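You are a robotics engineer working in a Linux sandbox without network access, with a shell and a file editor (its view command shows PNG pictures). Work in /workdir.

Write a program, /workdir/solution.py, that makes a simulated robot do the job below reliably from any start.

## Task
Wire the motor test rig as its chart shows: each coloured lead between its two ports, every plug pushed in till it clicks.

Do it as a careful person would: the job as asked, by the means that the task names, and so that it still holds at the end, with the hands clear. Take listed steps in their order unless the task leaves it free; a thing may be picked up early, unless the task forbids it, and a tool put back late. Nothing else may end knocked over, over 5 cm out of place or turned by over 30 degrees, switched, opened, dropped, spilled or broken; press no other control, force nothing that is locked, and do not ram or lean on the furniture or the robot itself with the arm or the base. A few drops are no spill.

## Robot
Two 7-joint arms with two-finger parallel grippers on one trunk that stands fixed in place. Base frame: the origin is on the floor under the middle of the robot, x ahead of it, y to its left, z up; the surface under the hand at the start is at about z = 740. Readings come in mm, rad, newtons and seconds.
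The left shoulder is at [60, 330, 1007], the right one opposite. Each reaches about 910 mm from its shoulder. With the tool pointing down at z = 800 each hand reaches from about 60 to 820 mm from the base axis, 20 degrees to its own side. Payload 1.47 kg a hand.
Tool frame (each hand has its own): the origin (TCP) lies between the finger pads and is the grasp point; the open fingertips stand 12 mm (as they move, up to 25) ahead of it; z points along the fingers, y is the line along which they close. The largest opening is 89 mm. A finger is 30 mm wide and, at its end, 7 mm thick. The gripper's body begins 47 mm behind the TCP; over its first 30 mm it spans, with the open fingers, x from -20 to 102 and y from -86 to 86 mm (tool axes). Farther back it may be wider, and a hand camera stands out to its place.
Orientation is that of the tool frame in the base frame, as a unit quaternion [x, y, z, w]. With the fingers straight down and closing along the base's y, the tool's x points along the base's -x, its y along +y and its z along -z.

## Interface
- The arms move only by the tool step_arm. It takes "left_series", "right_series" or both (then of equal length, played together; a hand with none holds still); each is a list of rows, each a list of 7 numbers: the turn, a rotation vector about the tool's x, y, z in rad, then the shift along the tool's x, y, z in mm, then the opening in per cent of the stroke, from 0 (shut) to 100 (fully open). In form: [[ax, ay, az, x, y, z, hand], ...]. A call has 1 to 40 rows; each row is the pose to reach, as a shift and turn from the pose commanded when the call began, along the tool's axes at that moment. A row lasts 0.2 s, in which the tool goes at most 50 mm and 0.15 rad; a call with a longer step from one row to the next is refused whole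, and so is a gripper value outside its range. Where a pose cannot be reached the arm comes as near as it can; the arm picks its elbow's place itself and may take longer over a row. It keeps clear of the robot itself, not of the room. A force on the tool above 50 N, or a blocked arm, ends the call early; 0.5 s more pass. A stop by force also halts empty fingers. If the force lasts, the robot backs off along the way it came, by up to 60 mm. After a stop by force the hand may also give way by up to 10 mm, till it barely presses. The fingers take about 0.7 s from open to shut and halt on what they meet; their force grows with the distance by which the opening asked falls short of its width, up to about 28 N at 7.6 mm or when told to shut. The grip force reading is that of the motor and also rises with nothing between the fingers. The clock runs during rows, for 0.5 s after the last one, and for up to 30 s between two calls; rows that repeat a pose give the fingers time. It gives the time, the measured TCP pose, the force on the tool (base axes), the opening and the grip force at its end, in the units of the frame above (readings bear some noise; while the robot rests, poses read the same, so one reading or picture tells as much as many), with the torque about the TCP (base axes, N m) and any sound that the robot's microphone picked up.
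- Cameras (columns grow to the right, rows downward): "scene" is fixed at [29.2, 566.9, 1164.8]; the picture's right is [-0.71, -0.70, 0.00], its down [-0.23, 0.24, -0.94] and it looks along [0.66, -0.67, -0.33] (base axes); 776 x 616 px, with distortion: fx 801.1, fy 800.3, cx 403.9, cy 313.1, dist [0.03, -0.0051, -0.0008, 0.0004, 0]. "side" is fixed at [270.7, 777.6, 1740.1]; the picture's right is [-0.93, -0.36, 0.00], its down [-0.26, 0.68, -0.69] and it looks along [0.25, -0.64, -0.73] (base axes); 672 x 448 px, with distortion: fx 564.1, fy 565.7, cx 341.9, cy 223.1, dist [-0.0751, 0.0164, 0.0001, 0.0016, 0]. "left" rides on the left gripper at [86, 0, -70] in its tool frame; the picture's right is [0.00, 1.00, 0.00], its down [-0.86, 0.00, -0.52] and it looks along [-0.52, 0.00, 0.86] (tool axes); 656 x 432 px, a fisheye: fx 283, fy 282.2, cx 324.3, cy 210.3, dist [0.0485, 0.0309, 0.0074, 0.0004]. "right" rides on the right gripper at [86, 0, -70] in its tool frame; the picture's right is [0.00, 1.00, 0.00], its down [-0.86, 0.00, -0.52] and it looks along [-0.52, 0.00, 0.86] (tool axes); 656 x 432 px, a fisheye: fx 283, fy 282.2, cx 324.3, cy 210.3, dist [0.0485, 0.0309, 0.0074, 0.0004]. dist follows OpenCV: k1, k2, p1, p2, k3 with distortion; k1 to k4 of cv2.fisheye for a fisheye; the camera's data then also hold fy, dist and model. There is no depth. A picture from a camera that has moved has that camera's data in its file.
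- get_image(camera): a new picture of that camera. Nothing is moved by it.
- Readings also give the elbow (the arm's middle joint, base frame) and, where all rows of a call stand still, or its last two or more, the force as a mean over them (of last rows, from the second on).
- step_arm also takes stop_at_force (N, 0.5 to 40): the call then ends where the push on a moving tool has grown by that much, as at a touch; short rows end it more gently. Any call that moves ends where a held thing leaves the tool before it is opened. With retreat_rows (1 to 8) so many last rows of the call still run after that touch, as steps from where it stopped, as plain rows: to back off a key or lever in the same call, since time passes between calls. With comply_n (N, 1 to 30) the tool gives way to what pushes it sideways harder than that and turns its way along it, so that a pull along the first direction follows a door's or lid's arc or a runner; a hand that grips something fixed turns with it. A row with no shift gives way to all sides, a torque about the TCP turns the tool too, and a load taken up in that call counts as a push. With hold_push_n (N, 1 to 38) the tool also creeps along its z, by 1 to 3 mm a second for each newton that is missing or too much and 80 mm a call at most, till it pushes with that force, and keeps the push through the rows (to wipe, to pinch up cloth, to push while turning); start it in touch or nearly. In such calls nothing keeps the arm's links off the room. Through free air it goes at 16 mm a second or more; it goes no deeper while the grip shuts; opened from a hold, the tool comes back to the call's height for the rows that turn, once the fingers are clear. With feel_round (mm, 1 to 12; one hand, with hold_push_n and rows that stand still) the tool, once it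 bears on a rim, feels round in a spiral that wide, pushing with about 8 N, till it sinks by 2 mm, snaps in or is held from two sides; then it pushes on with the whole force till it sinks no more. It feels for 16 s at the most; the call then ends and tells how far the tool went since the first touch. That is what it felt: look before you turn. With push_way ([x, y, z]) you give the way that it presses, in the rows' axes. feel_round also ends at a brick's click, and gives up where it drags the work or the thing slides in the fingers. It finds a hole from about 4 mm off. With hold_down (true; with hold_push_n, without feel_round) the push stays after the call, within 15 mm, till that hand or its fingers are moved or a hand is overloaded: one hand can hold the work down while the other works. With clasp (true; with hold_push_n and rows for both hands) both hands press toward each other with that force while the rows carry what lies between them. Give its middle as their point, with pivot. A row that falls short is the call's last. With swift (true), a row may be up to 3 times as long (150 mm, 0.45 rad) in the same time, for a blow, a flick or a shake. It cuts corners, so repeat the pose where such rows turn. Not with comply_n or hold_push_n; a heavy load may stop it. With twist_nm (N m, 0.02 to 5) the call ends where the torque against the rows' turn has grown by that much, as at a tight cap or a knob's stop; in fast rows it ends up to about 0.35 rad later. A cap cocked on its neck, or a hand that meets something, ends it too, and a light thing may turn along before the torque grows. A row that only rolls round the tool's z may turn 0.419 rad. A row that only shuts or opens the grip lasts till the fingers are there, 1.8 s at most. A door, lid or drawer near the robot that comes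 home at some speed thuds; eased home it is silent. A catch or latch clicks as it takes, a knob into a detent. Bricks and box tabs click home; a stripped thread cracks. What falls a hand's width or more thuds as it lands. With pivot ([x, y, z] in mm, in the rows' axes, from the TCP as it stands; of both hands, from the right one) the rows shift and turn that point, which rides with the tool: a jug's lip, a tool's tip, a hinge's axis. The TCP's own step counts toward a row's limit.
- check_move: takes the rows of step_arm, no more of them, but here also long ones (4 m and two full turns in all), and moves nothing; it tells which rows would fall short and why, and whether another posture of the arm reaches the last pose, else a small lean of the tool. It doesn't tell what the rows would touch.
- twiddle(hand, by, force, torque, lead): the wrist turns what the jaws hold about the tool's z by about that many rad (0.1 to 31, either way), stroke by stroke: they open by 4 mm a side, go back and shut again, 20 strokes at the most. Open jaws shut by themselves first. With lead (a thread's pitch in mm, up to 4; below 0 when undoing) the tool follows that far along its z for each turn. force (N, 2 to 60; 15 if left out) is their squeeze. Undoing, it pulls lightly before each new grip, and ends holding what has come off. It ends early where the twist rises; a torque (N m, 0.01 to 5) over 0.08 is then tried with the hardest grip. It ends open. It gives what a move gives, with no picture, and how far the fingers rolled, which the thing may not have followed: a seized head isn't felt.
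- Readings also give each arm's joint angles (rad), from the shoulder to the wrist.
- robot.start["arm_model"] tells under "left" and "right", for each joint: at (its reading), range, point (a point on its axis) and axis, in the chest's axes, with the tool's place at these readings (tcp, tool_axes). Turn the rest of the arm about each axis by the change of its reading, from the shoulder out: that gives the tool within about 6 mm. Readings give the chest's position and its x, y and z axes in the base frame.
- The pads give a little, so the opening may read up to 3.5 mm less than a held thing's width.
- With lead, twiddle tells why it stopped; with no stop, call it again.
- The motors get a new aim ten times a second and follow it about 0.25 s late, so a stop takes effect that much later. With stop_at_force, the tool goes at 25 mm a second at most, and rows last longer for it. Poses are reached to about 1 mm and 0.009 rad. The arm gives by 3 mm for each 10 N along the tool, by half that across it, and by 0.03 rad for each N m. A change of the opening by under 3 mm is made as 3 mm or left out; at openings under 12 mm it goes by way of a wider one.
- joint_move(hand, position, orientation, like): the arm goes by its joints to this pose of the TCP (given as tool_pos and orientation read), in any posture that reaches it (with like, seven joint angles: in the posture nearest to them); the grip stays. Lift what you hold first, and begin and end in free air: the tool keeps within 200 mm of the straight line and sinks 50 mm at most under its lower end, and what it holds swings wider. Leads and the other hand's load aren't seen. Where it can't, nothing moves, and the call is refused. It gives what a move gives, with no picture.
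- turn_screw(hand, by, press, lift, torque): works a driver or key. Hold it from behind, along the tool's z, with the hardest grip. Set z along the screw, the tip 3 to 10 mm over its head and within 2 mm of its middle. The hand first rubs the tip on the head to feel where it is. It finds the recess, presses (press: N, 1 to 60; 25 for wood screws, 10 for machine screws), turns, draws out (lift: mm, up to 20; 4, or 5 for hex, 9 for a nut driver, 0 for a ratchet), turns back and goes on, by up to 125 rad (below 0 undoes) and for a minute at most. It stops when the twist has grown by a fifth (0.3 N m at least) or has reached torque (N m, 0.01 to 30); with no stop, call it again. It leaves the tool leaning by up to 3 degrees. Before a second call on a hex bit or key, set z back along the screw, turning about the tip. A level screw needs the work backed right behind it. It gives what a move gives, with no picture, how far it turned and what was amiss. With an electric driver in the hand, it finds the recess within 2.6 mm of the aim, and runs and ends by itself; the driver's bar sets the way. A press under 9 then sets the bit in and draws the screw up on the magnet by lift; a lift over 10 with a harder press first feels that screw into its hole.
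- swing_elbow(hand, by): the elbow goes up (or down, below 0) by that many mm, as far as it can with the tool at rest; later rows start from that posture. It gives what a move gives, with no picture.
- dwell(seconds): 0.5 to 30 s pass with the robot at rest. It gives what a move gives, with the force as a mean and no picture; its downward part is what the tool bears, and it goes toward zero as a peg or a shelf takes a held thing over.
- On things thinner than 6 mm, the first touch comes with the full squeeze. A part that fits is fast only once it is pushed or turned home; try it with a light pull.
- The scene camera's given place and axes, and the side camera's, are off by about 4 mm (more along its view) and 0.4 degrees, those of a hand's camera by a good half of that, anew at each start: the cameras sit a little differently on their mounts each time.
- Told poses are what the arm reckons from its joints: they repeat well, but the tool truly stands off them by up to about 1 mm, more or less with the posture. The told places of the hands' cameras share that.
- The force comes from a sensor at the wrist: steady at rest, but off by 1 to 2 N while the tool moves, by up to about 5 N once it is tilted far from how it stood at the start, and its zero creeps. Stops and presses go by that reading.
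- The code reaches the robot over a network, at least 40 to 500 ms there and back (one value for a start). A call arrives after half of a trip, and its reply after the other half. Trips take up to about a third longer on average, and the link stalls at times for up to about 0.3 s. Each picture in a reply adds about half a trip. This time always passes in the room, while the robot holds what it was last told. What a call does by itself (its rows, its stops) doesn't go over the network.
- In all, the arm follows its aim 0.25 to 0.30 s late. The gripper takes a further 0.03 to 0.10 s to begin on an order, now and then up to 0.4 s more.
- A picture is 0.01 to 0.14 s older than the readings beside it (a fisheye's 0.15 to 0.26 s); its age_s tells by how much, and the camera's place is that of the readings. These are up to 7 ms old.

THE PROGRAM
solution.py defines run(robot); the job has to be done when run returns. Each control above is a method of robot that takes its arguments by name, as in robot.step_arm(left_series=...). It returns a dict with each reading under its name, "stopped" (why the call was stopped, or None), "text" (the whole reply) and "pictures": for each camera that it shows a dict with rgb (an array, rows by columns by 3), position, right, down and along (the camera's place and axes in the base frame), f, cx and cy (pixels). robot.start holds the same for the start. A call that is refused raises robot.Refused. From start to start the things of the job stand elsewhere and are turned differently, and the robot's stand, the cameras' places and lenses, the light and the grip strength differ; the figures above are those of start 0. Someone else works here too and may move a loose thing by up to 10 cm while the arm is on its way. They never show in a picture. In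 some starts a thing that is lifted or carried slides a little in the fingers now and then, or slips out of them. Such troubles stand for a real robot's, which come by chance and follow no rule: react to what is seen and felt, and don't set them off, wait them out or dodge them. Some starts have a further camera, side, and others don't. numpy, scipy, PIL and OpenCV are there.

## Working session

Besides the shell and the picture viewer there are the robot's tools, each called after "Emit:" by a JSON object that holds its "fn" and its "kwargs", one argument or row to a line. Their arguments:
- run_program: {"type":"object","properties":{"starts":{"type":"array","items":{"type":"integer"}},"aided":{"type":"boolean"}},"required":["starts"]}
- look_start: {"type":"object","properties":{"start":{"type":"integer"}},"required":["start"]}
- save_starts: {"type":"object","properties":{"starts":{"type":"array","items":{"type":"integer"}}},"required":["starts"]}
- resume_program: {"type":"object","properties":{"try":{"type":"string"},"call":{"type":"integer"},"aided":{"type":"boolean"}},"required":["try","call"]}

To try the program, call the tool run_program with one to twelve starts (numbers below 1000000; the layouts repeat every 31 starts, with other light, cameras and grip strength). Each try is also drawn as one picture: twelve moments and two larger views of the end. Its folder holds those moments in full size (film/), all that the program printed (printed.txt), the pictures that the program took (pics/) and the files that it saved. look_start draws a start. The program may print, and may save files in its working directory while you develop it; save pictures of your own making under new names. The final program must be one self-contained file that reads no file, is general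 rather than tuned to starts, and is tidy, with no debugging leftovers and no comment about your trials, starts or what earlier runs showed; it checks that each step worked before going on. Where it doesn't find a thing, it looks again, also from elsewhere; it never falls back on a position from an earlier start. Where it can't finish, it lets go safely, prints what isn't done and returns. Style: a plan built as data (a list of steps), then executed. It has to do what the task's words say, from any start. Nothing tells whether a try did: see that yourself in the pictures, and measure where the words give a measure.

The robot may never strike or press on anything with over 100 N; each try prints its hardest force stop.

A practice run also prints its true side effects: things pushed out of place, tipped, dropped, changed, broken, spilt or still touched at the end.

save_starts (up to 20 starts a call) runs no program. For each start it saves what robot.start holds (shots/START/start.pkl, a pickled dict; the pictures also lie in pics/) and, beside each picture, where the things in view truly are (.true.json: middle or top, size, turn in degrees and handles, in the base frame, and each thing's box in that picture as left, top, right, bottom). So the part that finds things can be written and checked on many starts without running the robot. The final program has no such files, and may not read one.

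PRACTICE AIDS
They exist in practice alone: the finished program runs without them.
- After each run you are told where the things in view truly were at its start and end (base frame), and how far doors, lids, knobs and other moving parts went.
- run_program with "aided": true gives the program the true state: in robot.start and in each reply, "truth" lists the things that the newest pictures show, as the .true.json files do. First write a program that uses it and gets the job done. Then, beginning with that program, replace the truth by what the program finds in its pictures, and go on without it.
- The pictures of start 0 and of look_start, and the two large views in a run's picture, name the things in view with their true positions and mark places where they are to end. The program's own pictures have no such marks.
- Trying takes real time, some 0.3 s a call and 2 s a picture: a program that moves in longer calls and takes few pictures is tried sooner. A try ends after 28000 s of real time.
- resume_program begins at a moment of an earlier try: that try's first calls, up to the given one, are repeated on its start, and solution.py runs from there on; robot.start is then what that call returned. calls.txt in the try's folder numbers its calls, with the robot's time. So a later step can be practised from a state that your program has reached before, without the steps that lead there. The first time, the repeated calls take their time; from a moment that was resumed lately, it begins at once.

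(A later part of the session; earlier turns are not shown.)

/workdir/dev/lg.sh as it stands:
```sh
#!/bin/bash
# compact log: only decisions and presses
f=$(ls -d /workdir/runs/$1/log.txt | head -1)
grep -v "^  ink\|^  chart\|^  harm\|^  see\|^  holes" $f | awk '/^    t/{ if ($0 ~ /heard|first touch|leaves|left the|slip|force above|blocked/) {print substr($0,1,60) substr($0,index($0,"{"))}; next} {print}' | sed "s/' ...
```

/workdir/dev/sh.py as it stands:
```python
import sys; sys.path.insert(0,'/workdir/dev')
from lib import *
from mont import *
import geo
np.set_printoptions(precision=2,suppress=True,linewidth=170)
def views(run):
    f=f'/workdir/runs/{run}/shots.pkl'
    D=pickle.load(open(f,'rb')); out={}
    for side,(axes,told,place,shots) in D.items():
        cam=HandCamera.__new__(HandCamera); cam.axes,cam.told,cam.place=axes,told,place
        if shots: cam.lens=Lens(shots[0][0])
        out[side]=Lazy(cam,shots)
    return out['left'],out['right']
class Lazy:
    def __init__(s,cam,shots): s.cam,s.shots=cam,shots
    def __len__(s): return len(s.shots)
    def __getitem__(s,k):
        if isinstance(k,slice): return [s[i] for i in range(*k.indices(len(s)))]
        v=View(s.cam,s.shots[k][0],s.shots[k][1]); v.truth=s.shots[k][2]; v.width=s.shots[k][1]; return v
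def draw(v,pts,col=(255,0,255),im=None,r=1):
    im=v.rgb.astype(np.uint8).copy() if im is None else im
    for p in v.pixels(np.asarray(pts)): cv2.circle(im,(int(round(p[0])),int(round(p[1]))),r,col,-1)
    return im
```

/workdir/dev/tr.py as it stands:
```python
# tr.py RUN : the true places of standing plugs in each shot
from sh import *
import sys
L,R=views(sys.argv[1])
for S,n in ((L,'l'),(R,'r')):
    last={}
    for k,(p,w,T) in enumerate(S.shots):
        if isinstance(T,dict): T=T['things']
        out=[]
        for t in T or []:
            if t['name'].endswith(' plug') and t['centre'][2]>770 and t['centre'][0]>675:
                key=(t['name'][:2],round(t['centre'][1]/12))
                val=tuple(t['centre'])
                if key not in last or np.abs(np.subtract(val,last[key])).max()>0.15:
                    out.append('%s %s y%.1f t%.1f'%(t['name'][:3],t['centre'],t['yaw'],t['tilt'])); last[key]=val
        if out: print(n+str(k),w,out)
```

```bash
cd /workdir; dev/lg.sh 017_start21 | grep -v "^  push" | head -220
```

```text
== find_rig []
== survey ['left']
== survey ['right']
== study []
  ('yellow', 'black', 'blue', 'white', 'red')
== wire ['yellow']
  next yellow plug at (614, 134, 746), yaw 5 m0.72 r30 l5 port 0 
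  port 0 yellow plug at (691, 205, 778), yaw 0 m0.71 gap 2.9 side -0.7
  port 0 yellow plug at (691, 205, 778), yaw 0 m0.72 gap 3.0 side -0.6
    t87 l [686.5 205.4 792.8] y0 w12.0 F[-38.1   7.   13.6] {'heard': 'snap'}
  port 0 yellow plug at (694, 205, 778), yaw 0 m0.71 gap 0.5 side -0.8
  next yellow plug at (603, 73, 746), yaw 4 m0.72 r30 l11 port 1 
    t117 l [682.8 138.7 798.5] y1 w12.0 F[-15.3   4.5   5.3]{'heard': 'snap'}
  port 1 yellow plug at (695, 138, 778), yaw 1 m0.71 gap -0.1 side -0.6
== wire ['black']
  next black plug at (618, -104, 746), yaw 10 m0.56 r30 l15 port 3 
    t150 l [685.   52.8 799. ] y0 w12.5 F[-21.5   6.7   7. ]{'heard': 'snap'}
  port 3 black plug at (697, 52, 778), yaw 0 m0.58 gap -1.9 side -0.5
  next black plug at (630, -156, 746), yaw -45 m0.80 r30 r5 port 6 
  port 6 black plug at (692, -110, 778), yaw -1 m0.60 gap 2.2 side -0.1
  port 6 black plug at (691, -110, 778), yaw -0 m0.61 gap 2.5 side -0.3
  port 6 black plug at (682, -112, 778), yaw -0 m-1.00 gap 12.0 side 2.0
  next black plug at (628, -110, 746), yaw -36 m0.81 r30 r11 port 6 
  port 6 black plug at (692, -110, 778), yaw -1 m0.58 gap 1.7 side -0.4
  port 6 black plug at (692, -110, 778), yaw -1 m0.59 gap 2.2 side -0.4
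  port 6 black plug at (682, -112, 778), yaw -0 m-1.00 gap 12.0 side 2.0
  next black plug at (628, -112, 746), yaw -38 m0.79 r30 r17 port 6 
  port 6 black plug at (691, -109, 778), yaw -1 m0.59 gap 2.9 side -1.1
  port 6 black plug at (692, -110, 778), yaw -2 m0.60 gap 1.9 side -0.2
  port 6 black plug at (682, -112, 778), yaw -0 m-1.00 gap 12.0 side 2.0
  next black plug at (629, -111, 746), yaw -36 m0.80 r30 r23 port 6 
  tug at 8 open 22 move [-30.   0.] gap 40 cost -84 to black plug at (599, -111, 746), yaw -36 m0.00
  next black plug at (600, -110, 746), yaw -46 m0.80 r30 r24 port 6 
  port 6 black plug at (691, -110, 778), yaw -1 m0.59 gap 2.3 side -0.3
  port 6 black plug at (692, -110, 778), yaw -1 m0.60 gap 2.1 side -0.3
  port 6 black plug at (682, -112, 778), yaw -0 m-1.00 gap 12.0 side 2.0
  next black plug at (630, -111, 746), yaw -36 m0.79 r30 r30 port 6 
  tug at 24 open 22 move [-50.  15.] gap 40 cost -59 to black plug at (586, -86, 746), yaw -25 m0.00
  next black plug at (579, -96, 746), yaw -49 m0.80 r30 r31 port 6 
  port 6 black plug at (692, -110, 778), yaw -1 m0.60 gap 1.6 side -0.4
  port 6 black plug at (692, -110, 778), yaw -1 m0.60 gap 1.6 side -0.4
  port 6 black plug at (682, -112, 778), yaw -0 m-1.00 gap 12.0 side 2.0
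  next black plug at (630, -112, 746), yaw -37 m0.79 r30 r37 port 6 
  tug at 40 open 22 move [-70.  30.] gap 40 cost -34 to black plug at (566, -71, 746), yaw -29 m0.00
  next black plug at (561, -84, 746), yaw -56 m0.79 r30 r38 port 6 
  port 6 black plug at (692, -110, 778), yaw -2 m0.60 gap 2.0 side -0.3
  port 6 black plug at (692, -110, 778), yaw -1 m0.59 gap 2.2 side -0.3
  port 6 black plug at (682, -112, 778), yaw -0 m-1.00 gap 12.0 side 2.0
  next black plug at (630, -111, 746), yaw -36 m0.80 r30 r44 port 6 
  tug at 56 open 22 move [-100.   30.] gap 40 cost -9 to black plug at (541, -61, 746), yaw -23 m0.00
  next black plug at (513, -75, 746), yaw -72 m0.79 r30 r45 port 6 
  port 6 black plug at (691, -110, 778), yaw -1 m0.59 gap 2.6 side -0.5
  port 6 black plug at (691, -110, 778), yaw -1 m0.59 gap 2.7 side -0.3
  port 6 black plug at (682, -112, 778), yaw -0 m-1.00 gap 12.0 side 2.0
  next black plug at (629, -109, 746), yaw -20 m0.79 r30 r51 port 6 
  tug at 16 open 22 move [-100.    0.] gap 40 cost -38 to black plug at (529, -109, 746), yaw -20 m0.00
  next black plug at (499, -120, 746), yaw -81 m0.79 r30 r52 port 6 
    t768 r [ 499.3 -100.8  837.7] y-79 w0.0 F[-0.2  1.3  0.1    t768 r [ 499.3 -100.8  837.7] y-79 w0.0 F[-0.2  1.3  0.1] q[-0.   2.1] gap116  the held thing left the too
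Trying again: the black plug was lost on its way
  next black plug at (510, -127, 746), yaw -75 m0.80 r30 r55 port 6 
  port 6 black plug at (692, -110, 778), yaw -1 m0.59 gap 2.1 side -0.6
  port 6 black plug at (692, -110, 778), yaw -1 m0.57 gap 1.5 side -0.4
  port 6 black plug at (682, -112, 778), yaw -0 m-1.00 gap 12.0 side 2.0
  next black plug at (629, -109, 746), yaw -19 m0.78 r30 r61 port 6 
  tug at 32 open 22 move [-100.   15.] gap 40 cost -27 to black plug at (531, -85, 746), yaw -11 m0.00
wire black: the black lead is not in yet
== wire ['blue']
  next blue plug at (609, -204, 746), yaw 15 m0.70 r30 r62 port 7 
  port 7 blue plug at (689, -154, 778), yaw -1 m0.72 gap 4.6 side -0.6
  port 7 blue plug at (689, -154, 778), yaw 0 m0.72 gap 4.5 side -0.6
  port 7 blue plug at (674, -159, 778), yaw -14 m-0.94 gap 20.1 side 4.9
  next blue plug at (629, -152, 746), yaw -8 m0.70 r30 r68 port 7 
  port 7 blue plug at (690, -154, 778), yaw -0 m0.72 gap 3.5 side -0.5
  port 7 blue plug at (690, -154, 778), yaw -0 m0.71 gap 3.9 side -0.5
  port 7 blue plug at (675, -161, 778), yaw -14 m-0.94 gap 18.6 side 6.8
  next blue plug at (613, -238, 746), yaw -32 m0.67 r30 r74 port 8 
  next blue plug at (613, -238, 746), yaw -32 m0.72 r30 r75 port 8 
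  port 8 blue plug at (690, -211, 778), yaw -0 m0.72 gap 3.6 side -0.5
  port 8 blue plug at (690, -211, 778), yaw -0 m0.71 gap 4.0 side -0.5
  port 8 blue plug at (678, -206, 778), yaw -1 m-0.95 gap 15.8 side -5.0
  next blue plug at (633, -210, 746), yaw 17 m0.69 r30 r81 port 8 
  port 8 blue plug at (689, -211, 778), yaw 0 m0.71 gap 5.0 side -0.4
  port 8 blue plug at (689, -211, 778), yaw 0 m0.70 gap 4.8 side -0.4
  port 8 blue plug at (678, -206, 778), yaw 0 m-0.95 gap 15.7 side -5.6
  next blue plug at (633, -211, 746), yaw 18 m0.70 r30 r87 port 8 
  port 8 blue plug at (689, -211, 778), yaw 0 m0.73 gap 4.7 side -0.7
  port 8 blue plug at (689, -211, 778), yaw 0 m0.72 gap 4.7 side -0.6
  port 8 blue plug at (678, -205, 778), yaw 1 m-0.95 gap 15.8 side -6.2
  next blue plug at (633, -211, 746), yaw 19 m0.72 r30 r93 port 8 
  tug at 8 open 22 move [-30.   0.] gap 31 cost -84 to blue plug at (603, -211, 746), yaw 19 m0.00
  next blue plug at (625, -162, 746), yaw 22 m0.63 r28 r94 port 7 
  next blue plug at (624, -162, 746), yaw 22 m0.70 r28 r95 port 7 
  tug at 8 open 22 move [-50.   0.] gap 40 cost -72 to blue plug at (574, -162, 746), yaw 22 m0.00
  next blue plug at (576, -162, 746), yaw 18 m0.69 r30 r96 port 7 
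    t1263 r [ 556.7 -168.7  818.3] y18 w0.0 F[-0.3  0.4 -0.4    t1263 r [ 556.7 -168.7  818.3] y18 w0.0 F[-0.3  0.4 -0.4] q[0. 0.] gap78  the held thing left the tool; th
Trying again: the blue plug did not come along
  next blue plug at (574, -161, 746), yaw 17 m0.68 r30 r98 port 7 
  port 7 blue plug at (691, -153, 778), yaw -0 m0.70 gap 2.8 side -0.9
  port 7 blue plug at (691, -154, 778), yaw -0 m0.72 gap 2.8 side -0.8
    t1315 r [ 686.8 -154.5  793.5] y0 w12.0 F[-37.6  -6.1  1{'heard': 'snap'}
  port 7 blue plug at (693, -153, 778), yaw 0 m0.70 gap 0.2 side -0.9
  next blue plug at (616, -217, 746), yaw -21 m0.69 r30 r104 port 8 
  port 8 blue plug at (689, -211, 778), yaw 0 m0.72 gap 4.5 side -0.5
  port 8 blue plug at (689, -211, 778), yaw 0 m0.72 gap 4.5 side -0.6
  port 8 blue plug at (677, -219, 778), yaw -9 m-0.94 gap 17.0 side 7.3
  next blue plug at (632, -215, 746), yaw -4 m0.71 r30 r110 port 8 
  tug at 8 open 22 move [-30.   0.] gap 40 cost -84 to blue plug at (602, -215, 746), yaw -4 m0.00
  next blue plug at (603, -217, 746), yaw -15 m0.69 r30 r111 port 8 
  port 8 blue plug at (688, -211, 778), yaw 0 m0.71 gap 5.2 side -0.7
  port 8 blue plug at (688, -211, 778), yaw 0 m0.71 gap 5.2 side -0.7
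  port 8 blue plug at (676, -219, 778), yaw -7 m-0.94 gap 17.1 side 7.3
  next blue plug at (631, -215, 746), yaw -6 m0.69 r30 r117 port 8 
  tug at 24 open 22 move [-50.   0.] gap 40 cost -63 to blue plug at (582, -211, 746), yaw -3 m0.00
  next blue plug at (595, -240, 746), yaw -28 m0.68 r30 r118 port 8 
  port 8 blue plug at (689, -211, 778), yaw -0 m0.73 gap 4.8 side -0.3
  port 8 blue plug at (689, -211, 778), yaw 0 m0.73 gap 4.8 side -0.6
  port 8 blue plug at (676, -216, 778), yaw -4 m-0.93 gap 17.2 side 4.8
  next blue plug at (632, -214, 746), yaw -4 m0.69 r30 r124 port 8 
  tug at 40 open 22 move [-80.   0.] gap 40 cost -38 to blue plug at (553, -207, 746), yaw -3 m0.00
wire blue: the blue lead is not in yet
== wire ['white']
  next white plug at (611, -30, 746), yaw -61 m0.78 r30 r125 port 9 
  port 9 white plug at (690, -254, 778), yaw -1 m0.72 gap 3.9 side -0.9
  port 9 white plug at (690, -254, 778), yaw -0 m0.72 gap 3.8 side -0.9
    t1657 r [ 619.3 -255.1  862.1] y-0 w88.3 F[0.  1.3 0.3] {'heard': 'thud'}
  port 9 white plug at (690, -252, 778), yaw -1 m-1.00 gap 3.8 side -3.6
  next white plug at (648, -241, 746), yaw -38 m0.74 r30 r131 port 9 
  port 9 white plug at (689, -254, 778), yaw 0 m0.72 gap 4.1 side -1.0
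  port 9 white plug at (689, -255, 778), yaw -0 m0.72 gap 4.2 side -0.8
    t1726 r [ 618.4 -255.2  862.6] y-0 w88.8 F[-0.5  1.3  0.{'heard': 'thud'}
  port 9 white plug at (689, -251, 778), yaw 1 m-1.00 gap 4.4 side -4.1
  next white plug at (647, -242, 746), yaw -35 m0.74 r30 r137 port 9 
  port 9 white plug at (690, -254, 778), yaw 0 m0.73 gap 3.8 side -0.9
  port 9 white plug at (690, -254, 778), yaw 0 m0.74 gap 3.8 side -0.9
  port 9 white plug at (685, -241, 778), yaw 24 m-1.00 gap 8.5 side -14.4
  next white plug at (643, -242, 746), yaw -34 m0.76 r30 r143 port 9 
  tug at 8 open 22 move [-20.  15.] gap 32 cost -83 to white plug at (623, -227, 746), yaw -34 m0.00
  next white plug at (624, -228, 746), yaw -35 m0.74 r30 r144 port 9 
  port 9 white plug at (690, -254, 778), yaw -0 m0.73 gap 3.9 side -0.9
  port 9 white plug at (689, -254, 778), yaw -0 m0.73 gap 4.3 side -1.0
    t1883 r [ 618.6 -254.9  854.2] y0 w19.5 F[-0.2  0.5  0.1{'heard': 'thud'}
  port 9 white plug at (688, -243, 778), yaw 19 m-1.00 gap 5.7 side -11.9
  next white plug at (645, -242, 746), yaw -34 m0.73 r30 r150 port 9 
  tug at 24 open 22 move [-40.  30.] gap 35 cost -53 to white plug at (606, -212, 746), yaw -38 m0.00
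  next white plug at (600, -220, 746), yaw -49 m0.75 r28 r151 port 9 
  port 9 white plug at (690, -254, 778), yaw 0 m0.73 gap 3.4 side -1.3
  port 9 white plug at (690, -254, 778), yaw 0 m0.73 gap 3.8 side -1.2
    t1974 r [ 618.5 -254.7  862.4] y-0 w88.8 F[-0.3  0.8 -0.{'heard': 'thud'}
  port 9 white plug at (690, -256, 778), yaw 1 m-1.00 gap 3.5 side 0.3
  next white plug at (644, -244, 746), yaw -37 m0.74 r30 r157 port 9 
  tug at 40 open 22 move [-80.  30.] gap 33 cost -29 to white plug at (577, -197, 746), yaw -29 m0.00
  next white plug at (567, -212, 746), yaw -35 m0.72 r18 r158 port 9 
  port 9 white plug at (690, -254, 778), yaw 0 m0.72 gap 3.1 side -1.0
  port 9 white plug at (691, -254, 778), yaw 0 m0.74 gap 3.0 side -1.0
    t2065 r [ 619.2 -255.1  861. ] y0 w88.3 F[-0.2  0.8 -0.2{'heard': 'thud'}
  port 9 white plug at (691, -252, 778), yaw 2 m-1.00 gap 2.7 side -3.6
  next white plug at (649, -242, 746), yaw -34 m0.74 r30 r164 port 9 
  tug at 56 open 22 move [-110.   15.] gap 33 cost -8 to white plug at (561, -193, 746), yaw -20 m0.00
  next white plug at (544, -215, 746), yaw -31 m0.75 r10 r165 port 9 
Trying again: the fingers met something beside the white plug at (544, -215, 746), yaw -31 m0.75
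  next white plug at (545, -215, 746), yaw -34 m0.73 r10 r166 port 9 
  tug at 8 open 13 move [-100.    0.] gap 40 cost 43 to white plug at (445, -215, 746), yaw -34 m0.00
  next white plug at (436, -216, 746), yaw -68 m0.78 r30 l19 port 9 unable
  next white plug at (436, -216, 746), yaw -68 m0.79 r30 l20 port 9 unable
  tug at 8 open 22 move [-50.  90.] gap 40 cost -7 to white plug at (386, -126, 746), yaw -68 m0.00
  next white plug at (387, -126, 746), yaw -70 m0.78 r30 l21 port 5 
    t2193 l [678.1 -50.9 799.1] y0 w12.0 F[-0.8  0.3 -0.5] q{went: [5.6, 3.6, -0.8]}
    t2195 l [687.6 -51.3 798.1] y-0 w12.0 F[-41.9  14.5  11.{'heard': 'snap'}
  port 5 white plug at (695, -51, 778), yaw 1 m0.73 gap 0.4 side -1.3
  next white plug at (584, 88, 746), yaw 26 m0.75 r10 r170 port 9 
  tug at 32 open 16 move [-40. -75.] gap 32 cost 13 to white plug at (525, 34, 746), yaw 53 m0.00
  next white plug at (545, 31, 746), yaw 27 m0.71 r30 r171 port 9 
    t2261 r [ 682.8 -255.4  800.2] y0 w12.5 F[-22.3  -2.2   {'heard': 'snap'}
  port 9 white plug at (694, -254, 778), yaw -0 m0.67 gap -0.1 side -1.0
== wire ['red']
  next red plug at (643, 224, 746), yaw -10 m0.74 r22 l25 port 4 
    t2295 l [682.9  -7.5 798.4] y1 w12.5 F[-15.    5.3   2.9{'heard': 'snap'}
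  port 4 red plug at (695, -8, 778), yaw 1 m0.73 gap 0.5 side -0.9
  next red plug at (647, 262, 746), yaw 56 m0.74 r30 l29 port 2 
    t2330 l [682.4  95.4 798.7] y1 w12.5 F[-21.4   6.    6.8{'heard': 'snap'}
  port 2 red plug at (695, 95, 778), yaw 1 m0.73 gap -0.0 side -0.9
== inspect []
  port 0 yellow plug at (694, 205, 778), yaw 1 m0.70 gap 0.5 side -0.5
  port 1 yellow plug at (695, 139, 778), yaw 0 m0.72 gap 0.3 side -1.0
  port 2 red plug at (695, 94, 778), yaw 2 m0.71 gap 0.3 side 0.1
  port 3 black plug at (697, 51, 778), yaw -1 m0.57 gap -1.5 side 0.1
  port 4 red plug at (695, -8, 778), yaw 0 m0.74 gap 0.8 side -0.6
  port 5 white plug at (695, -52, 778), yaw 1 m0.76 gap 0.7 side -0.6
  port 7 blue plug at (694, -153, 778), yaw 0 m0.67 gap -0.1 side -0.9
  port 9 white plug at (693, -255, 778), yaw -1 m0.76 gap 0.0 side -0.8
== wire ['black']
  next black plug at (466, -95, 746), yaw -81 m0.76 r30 r176 port 6 
  next black plug at (466, -95, 746), yaw -82 m0.80 r30 r177 port 6 
  port 6 black plug at (691, -110, 778), yaw -1 m0.52 gap 3.1 side -0.2
  port 6 black plug at (691, -110, 778), yaw -1 m0.52 gap 2.7 side -0.3
  port 6 black plug at (682, -112, 778), yaw -0 m-1.00 gap 12.0 side 2.0
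  next black plug at (625, -113, 746), yaw -6 m0.79 r10 r183 port 6 
  tug at 96 open 22 move [-80. 135.] gap 38 cost 102 to black plug at (516, -29, 746), yaw -50 m0.00
  next black plug at (491, 27, 746), yaw -68 m0.76 r30 r184 port 6 
  next black plug at (491, 27, 746), yaw -69 m0.81 r30 r185 port 6 
  port 6 black plug at (691, -110, 778), yaw -0 m0.53 gap 2.8 side -0.2
  port 6 black plug at (691, -110, 778), yaw -1 m0.53 gap 2.8 side -0.1
  port 6 black plug at (631, -103, 778), yaw 64 m0.00 gap 62.6 side -7.0
  next black plug at (630, -109, 746), yaw -4 m0.80 r22 r191 port 6 
  tug at 112 open 22 move [-50. 135.] gap 31 cost 194 to black plug at (538, -47, 746), yaw -49 m0.00
  next black plug at (543, -43, 746), yaw -43 m0.65 r30 r192 port 6 
  next black plug at (543, -44, 746), yaw -43 m0.79 r30 r193 port 6 
  port 6 black plug at (691, -110, 778), yaw -0 m0.50 gap 2.6 side -0.1
  port 6 black plug at (691, -110, 778), yaw -1 m0.53 gap 2.8 side 0.0
  port 6 black plug at (682, -112, 778), yaw -0 m-1.00 gap 12.0 side 2.0
  next black plug at (628, -110, 746), yaw -6 m0.79 r24 r199 port 6 
  tug at 96 open 18 move [-80. 135.] gap 36 cost 236 to black plug at (515, -29, 746), yaw -48 m0.00
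  next black plug at (524, 13, 746), yaw -51 m0.48 r10 r200 port 6 
  next black plug at (524, 11, 746), yaw -52 m0.76 r10 r201 port 6 
Trying again: the fingers met something beside the black plug at (524, 11, 746), yaw -52 m0.76
  next black plug at (524, 10, 746), yaw -51 m0.77 r10 r202 port 6 
  tug at 32 open 22 move [-100.   30.] gap 40 cost -13 to black plug at (441, 64, 746), yaw -22 m0.00
  next black plug at (411, 89, 746), yaw -93 m0.79 r30 r203 port 6 
  next black plug at (410, 89, 746), yaw -92 m0.81 r30 r204 port 6 
  port 6 black plug at (691, -110, 778), yaw -1 m0.52 gap 2.6 side -0.2
```

View /workdir/runs/017_start21/film.png

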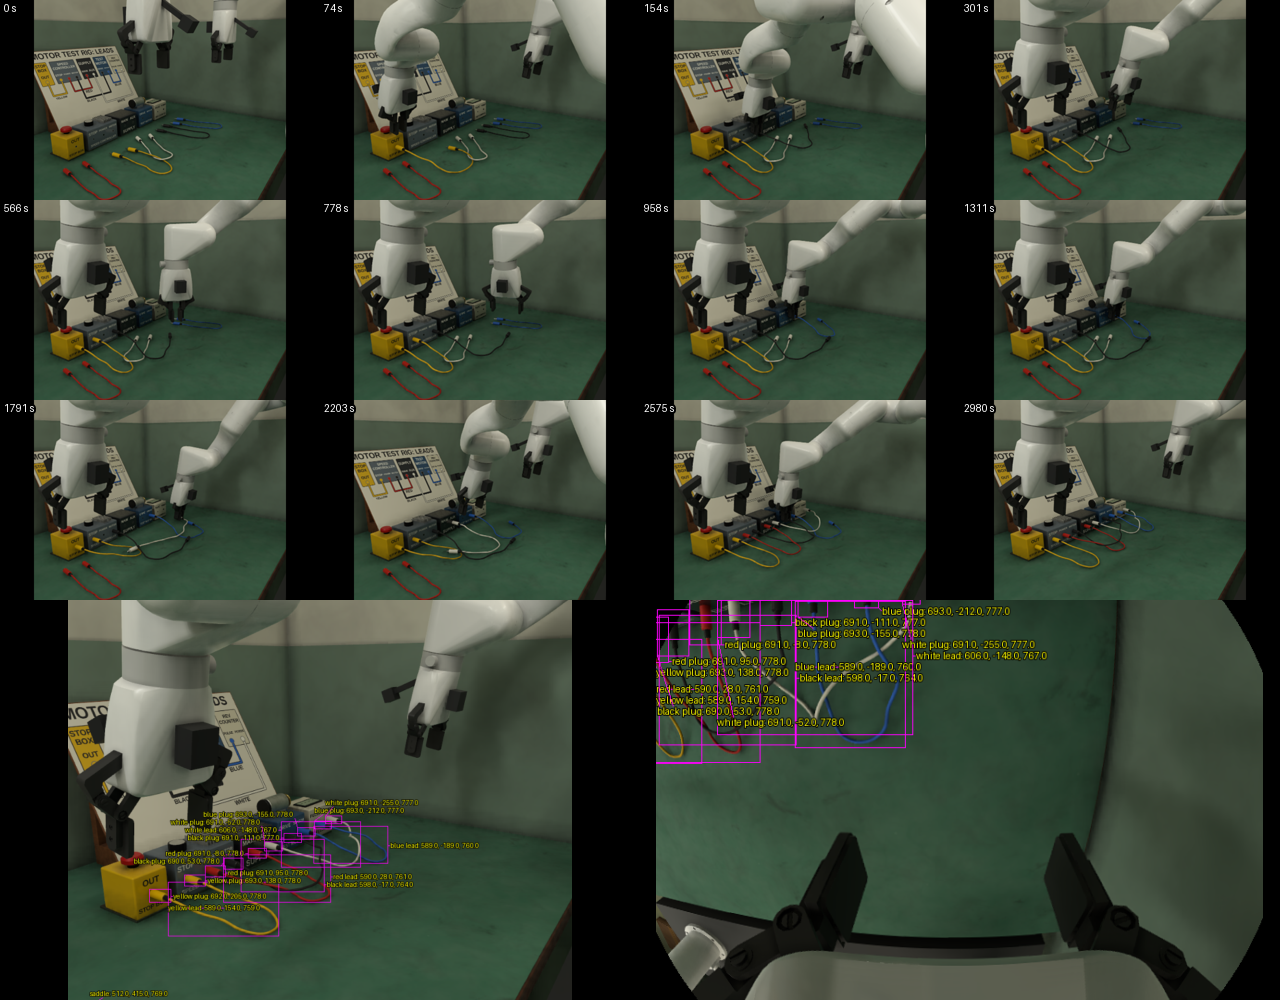

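```bash
cd /workdir; f=runs/017_start21/log.txt; n=$(grep -n "next black plug at (630, -156" $f | cut -d: -f1); sed -n "$n,+62p" $f | cut -c1-200
```

```text
  next black plug at (630, -156, 746), yaw -45 m0.80 r30 r5 port 6 
    t168 r [ 621.3 -148.2  849.9] y-45 w88.8 F[-0.3  0.4 -0.1] q[-0.   1.3] gap104  
    t169 r [ 621.4 -148.2  830. ] y-45 w12.5 F[-0.2  0.4 -0.1] q[-0.   1.3] gap106  
    t171 r [ 621.1 -147.8  782.6] y-45 w12.5 F[-0.4  0.7  0.4] q[-0.   1.3] gap114  
    t172 r [ 621.2 -147.9  782.4] y-45 w23.7 F[-0.5  0.8  0.3] q[-0.   1.3] gap114  
    t174 r [ 621.5 -147.4  767.7] y-45 w23.7 F[-0.5  0.5  0.9] q[-0.   1.3] gap116  the force on the tool changed by as much as was asked; the commanded pose now lies on the 
    t175 r [ 621.2 -147.6  767.7] y-45 w12.5 F[-0.5  0.9  0.3] q[-0.   1.3] gap116  
    t178 r [ 615.5 -141.9  838.2] y-45 w12.5 F[-0.4  0.1 -0.3] q[-0.   1.3] gap108  
    t180 r [ 647.3 -109.6  837.9] y-0 w12.5 F[-0.3  0.2 -0.4] q[0.2 0.5] gap95  
    t182 r [ 664.1 -110.   799.1] y-0 w12.5 F[-0.6  0.5  0.2] q[0.2 0.5] gap101  
    t185 r [ 671.2 -110.4  799.6] y-0 w12.5 F[-2.9  0.5  0.8] q[0.2 0.5] gap101  
  push 3.5 None entered -1.1 [ 671.2 -110.4  799.6] [-2.9  0.5  0.8] 0
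    t187 r [ 676.4 -110.2  798.2] y-0 w12.5 F[-21.6  -3.5   6.4] q[0.2 0.5] gap103  
  push 22.0 None entered 4.1 [ 676.4 -110.2  798.2] [-21.6  -3.5   6.4] 0
    t189 r [ 687.2 -110.2  794.7] y-0 w12.5 F[-38.9  -7.    9.2] q[0.2 0.5] gap104  
  push 38.0 None entered 14.9 [ 687.2 -110.2  794.7] [-38.9  -7.    9.2] 0
    t191 r [ 686.2 -110.2  794.1] y-0 w12.0 F[-4.2  1.9 -7.5] q[0.2 0.5] gap103  
  push 3.5 None entered 13.9 [ 686.2 -110.2  794.1] [-4.2  1.9 -7.5] 0
    t193 r [ 687.2 -110.2  794.8] y-0 w12.0 F[-37.1  -6.    5.4] q[0.2 0.5] gap104  
  push 38.0 None entered 14.9 [ 687.2 -110.2  794.8] [-37.1  -6.    5.4] 0
    t195 r [ 686.4 -110.4  794.2] y-0 w12.0 F[ -2.3   2.3 -10.5] q[0.2 0.5] gap103  
  push 3.5 None entered 14.1 [ 686.4 -110.4  794.2] [ -2.3   2.3 -10.5] 0
    t197 r [ 686.5 -112.6  795.4] y0 w19.5 F[-6.5 -1.7 -2.6] q[0.2 0.5] gap102  
    t199 r [ 684.9 -109.8  854.6] y-0 w20.0 F[-0.4  0.5  0. ] q[0.2 0.5] gap98  
    t201 r [ 649.7 -110.4  863.3] y-0 w88.8 F[0.  0.8 0.1] q[0.2 0.5] gap93  
    t202 r [ 617.6 -109.4  850.5] y0 w88.8 F[-0.4  0.9  0.2] q[0.  0.5] gap105  
  port 6 black plug at (692, -110, 778), yaw -1 m0.60 gap 2.2 side -0.1
  see [] unseen 0
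    t204 r [ 617.9 -109.6  850.3] y0 w88.8 F[-0.4  0.7  0.3] q[0.  0.5] gap105  
  port 6 black plug at (691, -110, 778), yaw -0 m0.61 gap 2.5 side -0.3
    t206 r [ 679.8 -109.9  850. ] y-0 w88.8 F[-0.3  1.   0.3] q[-0.   0.4] gap116  
    t208 r [ 679.9 -110.2  838. ] y0 w25.6 F[-0.5  0.6  0.5] q[-0.   0.4] gap117  
    t210 r [ 679.6 -110.1  794.1] y0 w25.6 F[-0.4  0.8  0.2] q[-0.   0.4] gap122  
    t211 r [ 679.5 -110.3  795.1] y-0 w12.5 F[-0.8 -0.2  0.3] q[-0.   0.4] gap122  
    t213 r [ 686.6 -110.4  792.3] y-0 w12.0 F[-39.1  -8.5  11.6] q[0.  0.4] gap122  
  push 38.0 None entered 14.3 [ 686.6 -110.4  792.3] [-39.1  -8.5  11.6] 0
    t215 r [ 686.2 -110.6  791.7] y-0 w12.0 F[-4.3 -1.   0.1] q[-0.   0.4] gap122  
  push 3.5 None entered 13.9 [ 686.2 -110.6  791.7] [-4.3 -1.   0.1] 0
    t217 r [ 686.7 -110.1  791.9] y-0 w12.0 F[-37.3  -7.6   8.9] q[0.  0.4] gap122  
  push 38.0 None entered 14.4 [ 686.7 -110.1  791.9] [-37.3  -7.6   8.9] 0
    t220 r [ 686.4 -110.4  791.5] y-0 w12.0 F[-2.4 -0.8 -0.8] q[-0.   0.4] gap122  
  push 3.5 None entered 14.1 [ 686.4 -110.4  791.5] [-2.4 -0.8 -0.8] 0
    t222 r [ 659.3 -109.9  794.8] y-0 w12.0 F[-0.6  0.3 -0.3] q[-0.   0.4] gap120  
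    t224 r [ 621.3 -109.4  790.9] y-0 w12.0 F[-0.3  0.6 -0.1] q[-0.   0.5] gap118  
    t227 r [ 621.3 -109.8  771.1] y-0 w12.0 F[-0.6  0.6  0.1] q[-0.   0.5] gap122  
    t228 r [ 621.7 -109.7  771.8] y-0 w20.0 F[-0.1  0.6  1.7] q[-0.   0.5] gap122  
    t230 r [ 618.7 -110.6  853.2] y-0 w19.5 F[-0.4  0.8  0.1] q[-0.   0.5] gap108  
    t231 r [ 618.6 -110.2  860.7] y-0 w88.3 F[-0.7  1.  -0.1] q[-0.   0.5] gap106  
    t232 r [ 617.8 -110.   850. ] y-0 w88.3 F[-0.3  0.7  0. ] q[-0.   0.5] gap108  
  port 6 black plug at (682, -112, 778), yaw -0 m-1.00 gap 12.0 side 2.0
  see ['black plug at (628, -110, 746), yaw -35 m0.76 r30'] unseen 0
    t234 r [ 550.1 -100.8  849.9] y-0 w88.3 F[-0.8  0.8  0.4] q[-0.   0.6] gap101  
  see ['black plug at (628, -110, 746), yaw -36 m0.81 r30'] unseen 0
  next black plug at (628, -110, 746), yaw -36 m0.81 r30 r11 port 6 
    t236 r [ 619.1 -103.5  849.7] y-36 w88.3 F[-0.3  0.5  0.3] q[-0.   1.2] gap121  
    t237 r [ 618.9 -103.1  830. ] y-36 w12.5 F[-0.3  0.6  0.2] q[-0.   1.2] gap124  
    t239 r [ 619.3 -103.1  782.4] y-36 w12.5 F[-0.5  1.2  0.2] q[-0.   1.2] gap133  
    t240 r [ 619.  -103.2  782.6] y-36 w24.3 F[-0.5  1.1  0.3] q[-0.   1.2] gap132  
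    t242 r [ 619.1 -103.   767.6] y-36 w24.3 F[-1.1  0.9  2.8] q[-0.   1.2] gap136  
    t244 r [ 619.  -103.2  767.6] y-36 w12.5 F[-1.3  0.2  3.4] q[-0.   1.2] gap136  
    t246 r [611.8 -98.4 838. ] y-36 w12.5 F[-0.2  0.8 -0.3] q[-0.   1.2] gap125  
    t248 r [ 647.7 -109.6  838.3] y-0 w12.5 F[-0.6  0.5  0.5] q[0.1 0.5] gap100  
    t251 r [ 664.8 -110.2  800.1] y0 w12.5 F[-0.5  0.6  0.2] q[0.1 0.5] gap105  
```

```bash
cd /workdir; for s in 2 9 19 21; do echo "#### $s"; grep "^  push\|^  port\|^  next" runs/017_start$s/log.txt | awk '/^  push/{printf "%s/%s:%s%s ", $2,substr($3,1,1),$5,($NF>0?"*":""); next} /^  port/{print "| p" $2, $(NF-2); next} {}' | head -40 | cut -c1-220; done
```

```text
#### 2
3.5/N:-0.2 22.0/N:9.4 38.0/N:20.6* 3.5/N:20.1* | p0 0.4
3.5/N:0.4 22.0/N:12.3* 38.0/N:20.6* 3.5/N:20.0* | p1 0.5
3.5/N:1.9 22.0/N:8.2 38.0/N:18.0 3.5/N:17.3 38.0/N:17.8 3.5/N:17.3 | p6 1.8
| p6 2.2
38.0/N:17.6 3.5/N:17.2 38.0/N:17.7 3.5/N:17.2 | p6 12.0
3.5/N:2.0 22.0/N:9.7 38.0/N:17.9* 3.5/N:16.9* | p6 -1.9
3.5/N:1.7 22.0/N:8.7 38.0/N:16.5 3.5/N:15.7 38.0/N:16.6 3.5/N:16.1 | p3 0.9
| p3 0.4
38.0/N:15.6* 3.5/N:15.1* | p3 -1.8
3.5/N:0.9 22.0/N:2.5 3.5/N:2.9 3.5/N:1.8 22.0/4:8.7 38.0/N:19.9 3.5/N:19.6 38.0/N:22.8 3.5/N:22.2 | p7 6.4
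| p7 6.4
38.0/N:16.4 3.5/N:16.2 38.0/N:21.8 3.5/N:21.6 | p7 24.4
3.5/N:0.3 22.0/N:14.1* 38.0/N:22.1* 3.5/N:21.7* | p7 -0.3
3.5/N:-1.0 22.0/N:12.2* 38.0/N:22.2* 3.5/N:21.7* | p8 -0.1
3.5/N:1.3 22.0/N:11.9* 38.0/N:17.9* 3.5/N:17.3* | p5 -0.7
3.5/N:0.9 22.0/N:9.3* 38.0/N:17.7* 3.5/N:16.9* | p9 -0.1
3.5/N:0.3 22.0/N:11.5* 38.0/N:16.5* 3.5/N:15.5* | p4 -0.3
3.5/N:1.3 22.0/N:11.4* 38.0/N:16.4* 3.5/N:15.5* | p2 0.0
| p0 -0.0
| p1 0.2
| p2 -0.0
| p3 -1.8
| p4 0.2
| p5 -0.4
| p6 -2.1
| p7 -0.8
| p8 0.1
| p9 -0.1
#### 9
3.5/N:1.8 22.0/N:9.9 38.0/N:20.5 3.5/N:19.9 38.0/N:20.5 3.5/N:20.0 | p0 2.0
| p0 1.9
38.0/N:20.2* 3.5/N:19.6* | p0 0.6
3.5/N:1.6 22.0/N:13.4* 38.0/N:20.5* 3.5/N:19.8* | p1 -0.0
3.5/N:2.4 22.0/N:11.5* 38.0/N:17.7* 3.5/N:17.0* | p3 -2.7
3.5/N:2.1 22.0/N:10.2* 38.0/N:17.5* 3.5/N:17.1* | p6 -2.9
3.5/N:2.4 22.0/N:15.7* 38.0/N:22.3* 3.5/N:21.3* | p7 -0.8
3.5/N:1.6 22.0/N:10.1 38.0/N:22.2* 3.5/N:21.6* | p8 -0.6
3.5/N:1.4 22.0/N:10.9* 38.0/N:17.8* 3.5/N:17.3* | p9 -0.7
3.5/N:2.0 22.0/N:12.7* 38.0/N:17.6* 3.5/N:17.0* | p5 -0.8
3.5/N:1.3 22.0/N:7.3 38.0/N:16.2* 3.5/N:15.6* | p4 -0.4
3.5/N:1.3 22.0/N:11.4* 38.0/N:16.1* 3.5/N:15.5* | p2 -0.2
| p0 -0.3
| p1 -0.1
| p2 -0.6
| p4 -0.1
| p3 -2.6
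| p5 -1.0
| p6 -3.1
| p7 -0.7
| p8 -0.7
| p9 -1.0
#### 19
3.5/N:2.7 22.0/N:14.7* 38.0/N:18.1* 3.5/N:17.5* | p0 0.0
3.5/N:2.9 22.0/N:14.5* 38.0/N:18.0* 3.5/N:17.3* | p1 -0.2
3.5/N:3.0 22.0/N:11.0 38.0/N:19.9 3.5/N:19.4 38.0/N:20.0 3.5/N:19.4 | p8 2.9
| p8 3.3
38.0/N:17.7* 3.5/N:17.3* | p8 -0.6
3.5/N:1.9 22.0/N:13.6* 38.0/N:19.8* 3.5/N:19.0* | p7 -0.2
3.5/N:1.4 22.0/N:6.1 38.0/N:13.9 3.5/N:13.1 38.0/N:13.9 3.5/N:13.4 | p3 2.1
| p3 2.1
38.0/N:13.6 3.5/N:13.2 38.0/N:13.7 3.5/N:13.1 | p3 76.7
3.5/N:1.7 22.0/N:6.3 38.0/N:13.8 3.5/N:12.9 38.0/N:14.0 3.5/N:13.3 | p3 0.6
| p3 0.7
38.0/N:13.6* 3.5/N:13.1* | p3 -1.4
3.5/N:1.8 22.0/N:10.1* 38.0/N:15.6* 3.5/N:14.7* | p6 -2.5
3.5/N:2.3 22.0/N:10.4* 38.0/N:15.3* 3.5/N:14.6* | p9 -0.5
3.5/N:1.9 22.0/N:10.9* 38.0/N:15.6* 3.5/N:14.9* | p5 -0.9
3.5/N:2.7 22.0/N:9.8 38.0/N:13.8* 3.5/N:12.9* | p4 -0.1
3.5/N:-4.2 22.0/N:-0.3 38.0/N:11.4 3.5/N:11.0 38.0/N:13.6 3.5/N:13.2 | p2 4.1
| p2 4.2
38.0/N:13.8 3.5/N:13.4 38.0/N:14.0 3.5/N:13.3 | p2 17.1
3.5/N:1.7 22.0/N:10.7* 38.0/N:13.7* 3.5/N:12.7* | p2 -0.3
| p0 0.1
| p1 0.1
| p2 -0.1
| p3 -1.6
| p4 0.1
| p5 -0.9
| p6 -2.2
| p7 -0.6
| p8 -0.6
| p9 -0.5
#### 21
3.5/N:2.9 22.0/N:10.6 38.0/N:18.0 3.5/N:17.5 38.0/N:18.3 3.5/N:17.7 | p0 2.9
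| p0 3.0
38.0/N:18.1* 3.5/N:17.7* | p0 0.5
3.5/N:3.2 22.0/N:14.0* 38.0/N:17.8* 3.5/N:17.1* | p1 -0.1
3.5/N:2.3 22.0/N:11.2* 38.0/N:12.9* 3.5/N:12.2* | p3 -1.9
3.5/N:-1.1 22.0/N:4.1 38.0/N:14.9 3.5/N:13.9 38.0/N:14.9 3.5/N:14.1 | p6 2.2
| p6 2.5
38.0/N:14.3 3.5/N:13.9 38.0/N:14.4 3.5/N:14.1 | p6 12.0
3.5/N:-0.1 22.0/N:4.9 38.0/N:14.8 3.5/N:14.1 38.0/N:14.6 3.5/N:14.0 | p6 1.7
| p6 2.2
38.0/N:14.4 3.5/N:13.8 38.0/N:14.5 3.5/N:14.0 | p6 12.0
3.5/N:0.0 22.0/N:5.4 38.0/N:14.7 3.5/N:14.0 38.0/N:14.7 3.5/N:14.0 | p6 2.9
| p6 1.9
38.0/N:14.8 3.5/N:14.0 38.0/N:14.5 3.5/N:13.9 | p6 12.0
3.5/N:-0.1 22.0/N:5.0 38.0/N:14.6 3.5/N:13.9 38.0/N:14.8 3.5/N:14.0 | p6 2.3
| p6 2.1
38.0/N:14.7 3.5/N:13.9 38.0/N:14.6 3.5/N:13.9 | p6 12.0
3.5/N:-0.5 22.0/N:4.8 38.0/N:14.5 3.5/N:14.0 38.0/N:14.6 3.5/N:14.1 | p6 1.6
| p6 1.6
38.0/N:14.5 3.5/N:14.0 38.0/N:14.7 3.5/N:14.0 | p6 12.0
3.5/N:-0.8 22.0/N:4.2 38.0/N:14.8 3.5/N:14.2 38.0/N:14.7 3.5/N:13.8 | p6 2.0
| p6 2.2
38.0/N:14.4 3.5/N:13.9 38.0/N:14.5 3.5/N:14.2 | p6 12.0
3.5/N:-2.1 22.0/N:3.1 38.0/N:14.8 3.5/N:13.9 38.0/N:14.6 3.5/N:14.0 | p6 2.6
| p6 2.7
38.0/N:14.6 3.5/N:14.0 38.0/N:14.5 3.5/N:14.3 | p6 12.0
3.5/N:-1.1 22.0/N:3.5 38.0/N:14.8 3.5/N:14.0 38.0/N:14.6 3.5/N:14.1 | p6 2.1
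| p6 1.5
38.0/N:14.4 3.5/N:14.0 38.0/N:14.4 3.5/N:13.9 | p6 12.0
3.5/N:3.1 22.0/N:10.8 38.0/N:19.5 3.5/N:18.8 38.0/N:19.4 3.5/N:18.7 | p7 4.6
| p7 4.5
38.0/N:19.1 3.5/N:18.8 38.0/N:19.2 3.5/N:18.8 | p7 20.1
3.5/N:1.7 22.0/N:10.3 38.0/N:19.3 3.5/N:18.8 38.0/N:19.3 3.5/N:18.7 | p7 3.5
| p7 3.9
38.0/N:18.7 3.5/N:18.5 38.0/N:19.1 3.5/N:18.6 | p7 18.6
3.5/N:1.6 22.0/N:9.8 38.0/N:19.4 3.5/N:18.9 38.0/N:19.4 3.5/N:18.9 | p8 3.6
| p8 4.0
38.0/N:17.3 3.5/N:17.1 38.0/N:19.2 3.5/N:18.7 | p8 15.8
3.5/N:2.2 22.0/N:9.8 38.0/N:19.5 3.5/N:19.0 38.0/N:19.5 3.5/N:18.8 | p8 5.0
| p8 4.8
```

```bash
cd /workdir/dev; cat b11.py; python b11.py 017_start21 | head -60
```

```text
from sh import *
import sys
for run in sys.argv[1:]:
  for i,S in enumerate(views(run)):
    prev=None;out=[]
    for k in range(len(S)):
        pic,w,T=S.shots[k]
        if w>20 or T is None: continue
        tool_axes=picture_axes(pic).T@S.cam.axes; tool_pos=pic['position']-tool_axes@S.cam.told
        T=T['things'] if isinstance(T,dict) else T
        t=min([t for t in T if t['name'].endswith('plug')],key=lambda t:np.linalg.norm(t['centre']-tool_pos))
        P=np.r_[tool_axes.T@(np.array(t['centre'])-tool_pos),t['tilt'],wrap(t['yaw']+90-np.degrees(np.arctan2(tool_axes[1,0],tool_axes[0,0])))]
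        if tool_pos[2]<780: prev=P
        elif prev is not None:
            d=P-prev
            if abs(d[[0,2]]).max()>2.2 or abs(d[3:]).max()>2.5: out.append((k,t['name'][:3],d.round(1).tolist()))
    print(run,'lr'[i],out)
017_start21 l []
017_start21 r [(206, 'bla', [-1.0, -0.3, -1.0, -4.0, -0.2])]
```

```bash
cd /workdir/dev; python tr.py 017_start21 | cut -c1-200 | head -70; ls; ls ../runs; sed -n 1,12p ../runs/017_start21/calls.txt
```

```text
l8 88.8 ['yel [689.0, 205.0, 777.0] y-90.0 t92.0']
l10 88.8 ['yel [692.0, 205.0, 777.0] y-90.0 t92.0']
l13 12.0 ['yel [692.0, 205.0, 778.0] y-90.0 t91.0']
l14 88.8 ['yel [693.0, 138.0, 777.0] y-89.0 t92.0']
l18 88.8 ['bla [691.0, 52.0, 777.0] y-90.0 t92.0']
l19 88.8 ['yel [693.0, 138.0, 778.0] y-90.0 t90.0', 'bla [691.0, 52.0, 778.0] y-90.0 t91.0', 'blu [693.0, -155.0, 778.0] y-90.0 t91.0']
l24 88.8 ['whi [691.0, -52.0, 777.0] y-90.0 t92.0']
l25 88.8 ['whi [691.0, -256.0, 777.0] y-91.0 t92.0']
l28 88.8 ['red [691.0, -8.0, 777.0] y-90.0 t92.0']
l32 88.8 ['red [691.0, 95.0, 777.0] y-90.0 t92.0']
l36 88.8 ['red [691.0, 95.0, 778.0] y-89.0 t91.0', 'red [691.0, -8.0, 778.0] y-90.0 t91.0', 'bla [690.0, 53.0, 778.0] y-91.0 t91.0', 'bla [691.0, -111.0, 777.0] y-90.0 t92.0', 'blu [693.0, -212.0, 777
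r5 88.8 ['yel [692.0, 205.0, 778.0] y-90.0 t91.0', 'yel [693.0, 138.0, 777.0] y-89.0 t92.0', 'bla [691.0, 52.0, 777.0] y-90.0 t92.0']
r8 88.8 ['bla [686.0, -111.0, 776.0] y-91.0 t95.0']
r20 88.3 ['bla [686.0, -110.0, 776.0] y-91.0 t95.0']
r27 88.3 ['bla [691.0, 52.0, 778.0] y-89.0 t91.0']
r31 88.8 ['bla [691.0, 52.0, 777.0] y-89.0 t92.0']
r33 12.5 ['bla [691.0, 52.0, 778.0] y-89.0 t91.0']
r34 88.8 ['bla [686.0, -111.0, 776.0] y-91.0 t94.0']
r41 88.3 ['bla [686.0, -110.0, 776.0] y-91.0 t94.0']
r47 12.5 ['yel [693.0, 138.0, 778.0] y-89.0 t91.0']
r48 88.3 ['bla [685.0, -111.0, 776.0] y-90.0 t95.0']
r65 88.3 ['blu [688.0, -155.0, 777.0] y-91.0 t92.0']
r71 88.8 ['blu [689.0, -155.0, 777.0] y-91.0 t92.0']
r78 88.8 ['blu [689.0, -212.0, 777.0] y-91.0 t92.0']
r84 88.8 ['blu [688.0, -212.0, 777.0] y-90.0 t92.0']
r101 88.8 ['blu [690.0, -155.0, 777.0] y-91.0 t92.0']
r103 88.3 ['blu [693.0, -155.0, 777.0] y-91.0 t92.0']
r106 12.5 ['blu [693.0, -155.0, 778.0] y-91.0 t91.0']
r128 88.8 ['whi [686.0, -256.0, 776.0] y-91.0 t94.0']
r154 88.8 ['whi [687.0, -255.0, 776.0] y-92.0 t94.0']
r161 88.8 ['whi [687.0, -256.0, 777.0] y-91.0 t94.0']
r167 88.8 ['whi [691.0, -52.0, 777.0] y-90.0 t92.0']
r174 88.8 ['whi [691.0, -256.0, 777.0] y-91.0 t92.0']
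r175 88.8 ['red [691.0, 95.0, 777.0] y-90.0 t92.0', 'red [691.0, -8.0, 777.0] y-90.0 t92.0']
r182 88.3 ['whi [691.0, -255.0, 777.0] y-91.0 t92.0', 'whi [691.0, -52.0, 778.0] y-89.0 t91.0']
r184 88.8 ['red [691.0, 95.0, 778.0] y-90.0 t91.0', 'bla [690.0, 53.0, 779.0] y-91.0 t88.0']
r187 12.0 ['red [691.0, -8.0, 778.0] y-90.0 t91.0', 'bla [690.0, 53.0, 778.0] y-91.0 t89.0']
r188 88.8 ['bla [686.0, -111.0, 776.0] y-91.0 t95.0', 'whi [691.0, -255.0, 778.0] y-92.0 t91.0']
r190 88.8 ['bla [690.0, 52.0, 778.0] y-90.0 t90.0']
r192 88.8 ['bla [690.0, 53.0, 777.0] y-92.0 t92.0']
r198 88.3 ['bla [690.0, 52.0, 777.0] y-91.0 t92.0']
r200 88.8 ['bla [690.0, 53.0, 779.0] y-92.0 t88.0']
r203 88.8 ['bla [690.0, 53.0, 778.0] y-92.0 t89.0']
r214 88.8 ['bla [691.0, -111.0, 777.0] y-90.0 t92.0']
r220 88.3 ['whi [691.0, -255.0, 777.0] y-93.0 t92.0']
r227 88.8 ['blu [690.0, -212.0, 777.0] y-91.0 t92.0']
r229 88.3 ['blu [693.0, -212.0, 777.0] y-91.0 t92.0']
__pycache__
a1.py
a2.py
a3.py
a4.py
a5.py
a6.py
a7.py
arm.py
b1.py
b10.py
b11.py
b2.py
b3.py
b4.py
b5.py
b6.py
b7.py
b8.py
b9.py
build.py
c1.py
geo.py
keep_solution.py
kin.py
lg.sh
lib.py
mont.py
sh.py
show.py
t1.py
tr.py
v.py
x1.py
x2.py
003_start0
004_start0
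005_start0
006_start0
006_start11
006_start21
007_start0
008_start0
008_start11
008_start2
009_start14
009_start17
009_start19
009_start2
009_start21
009_start25
009_start27
009_start9
010_start21
011_start19
012_start21
013_start21
014_start19
015_start21
016_start19
017_start19
017_start2
017_start21
017_start9
1 4.7 s joint_move
2 6.8 s joint_move
3 7.2 s get_image
4 10.8 s joint_move
5 11.2 s get_image
6 12.5 s joint_move
7 12.9 s get_image
8 14.3 s joint_move
9 14.7 s get_image
10 15.9 s joint_move
11 16.4 s get_image
12 19.3 s joint_move
```

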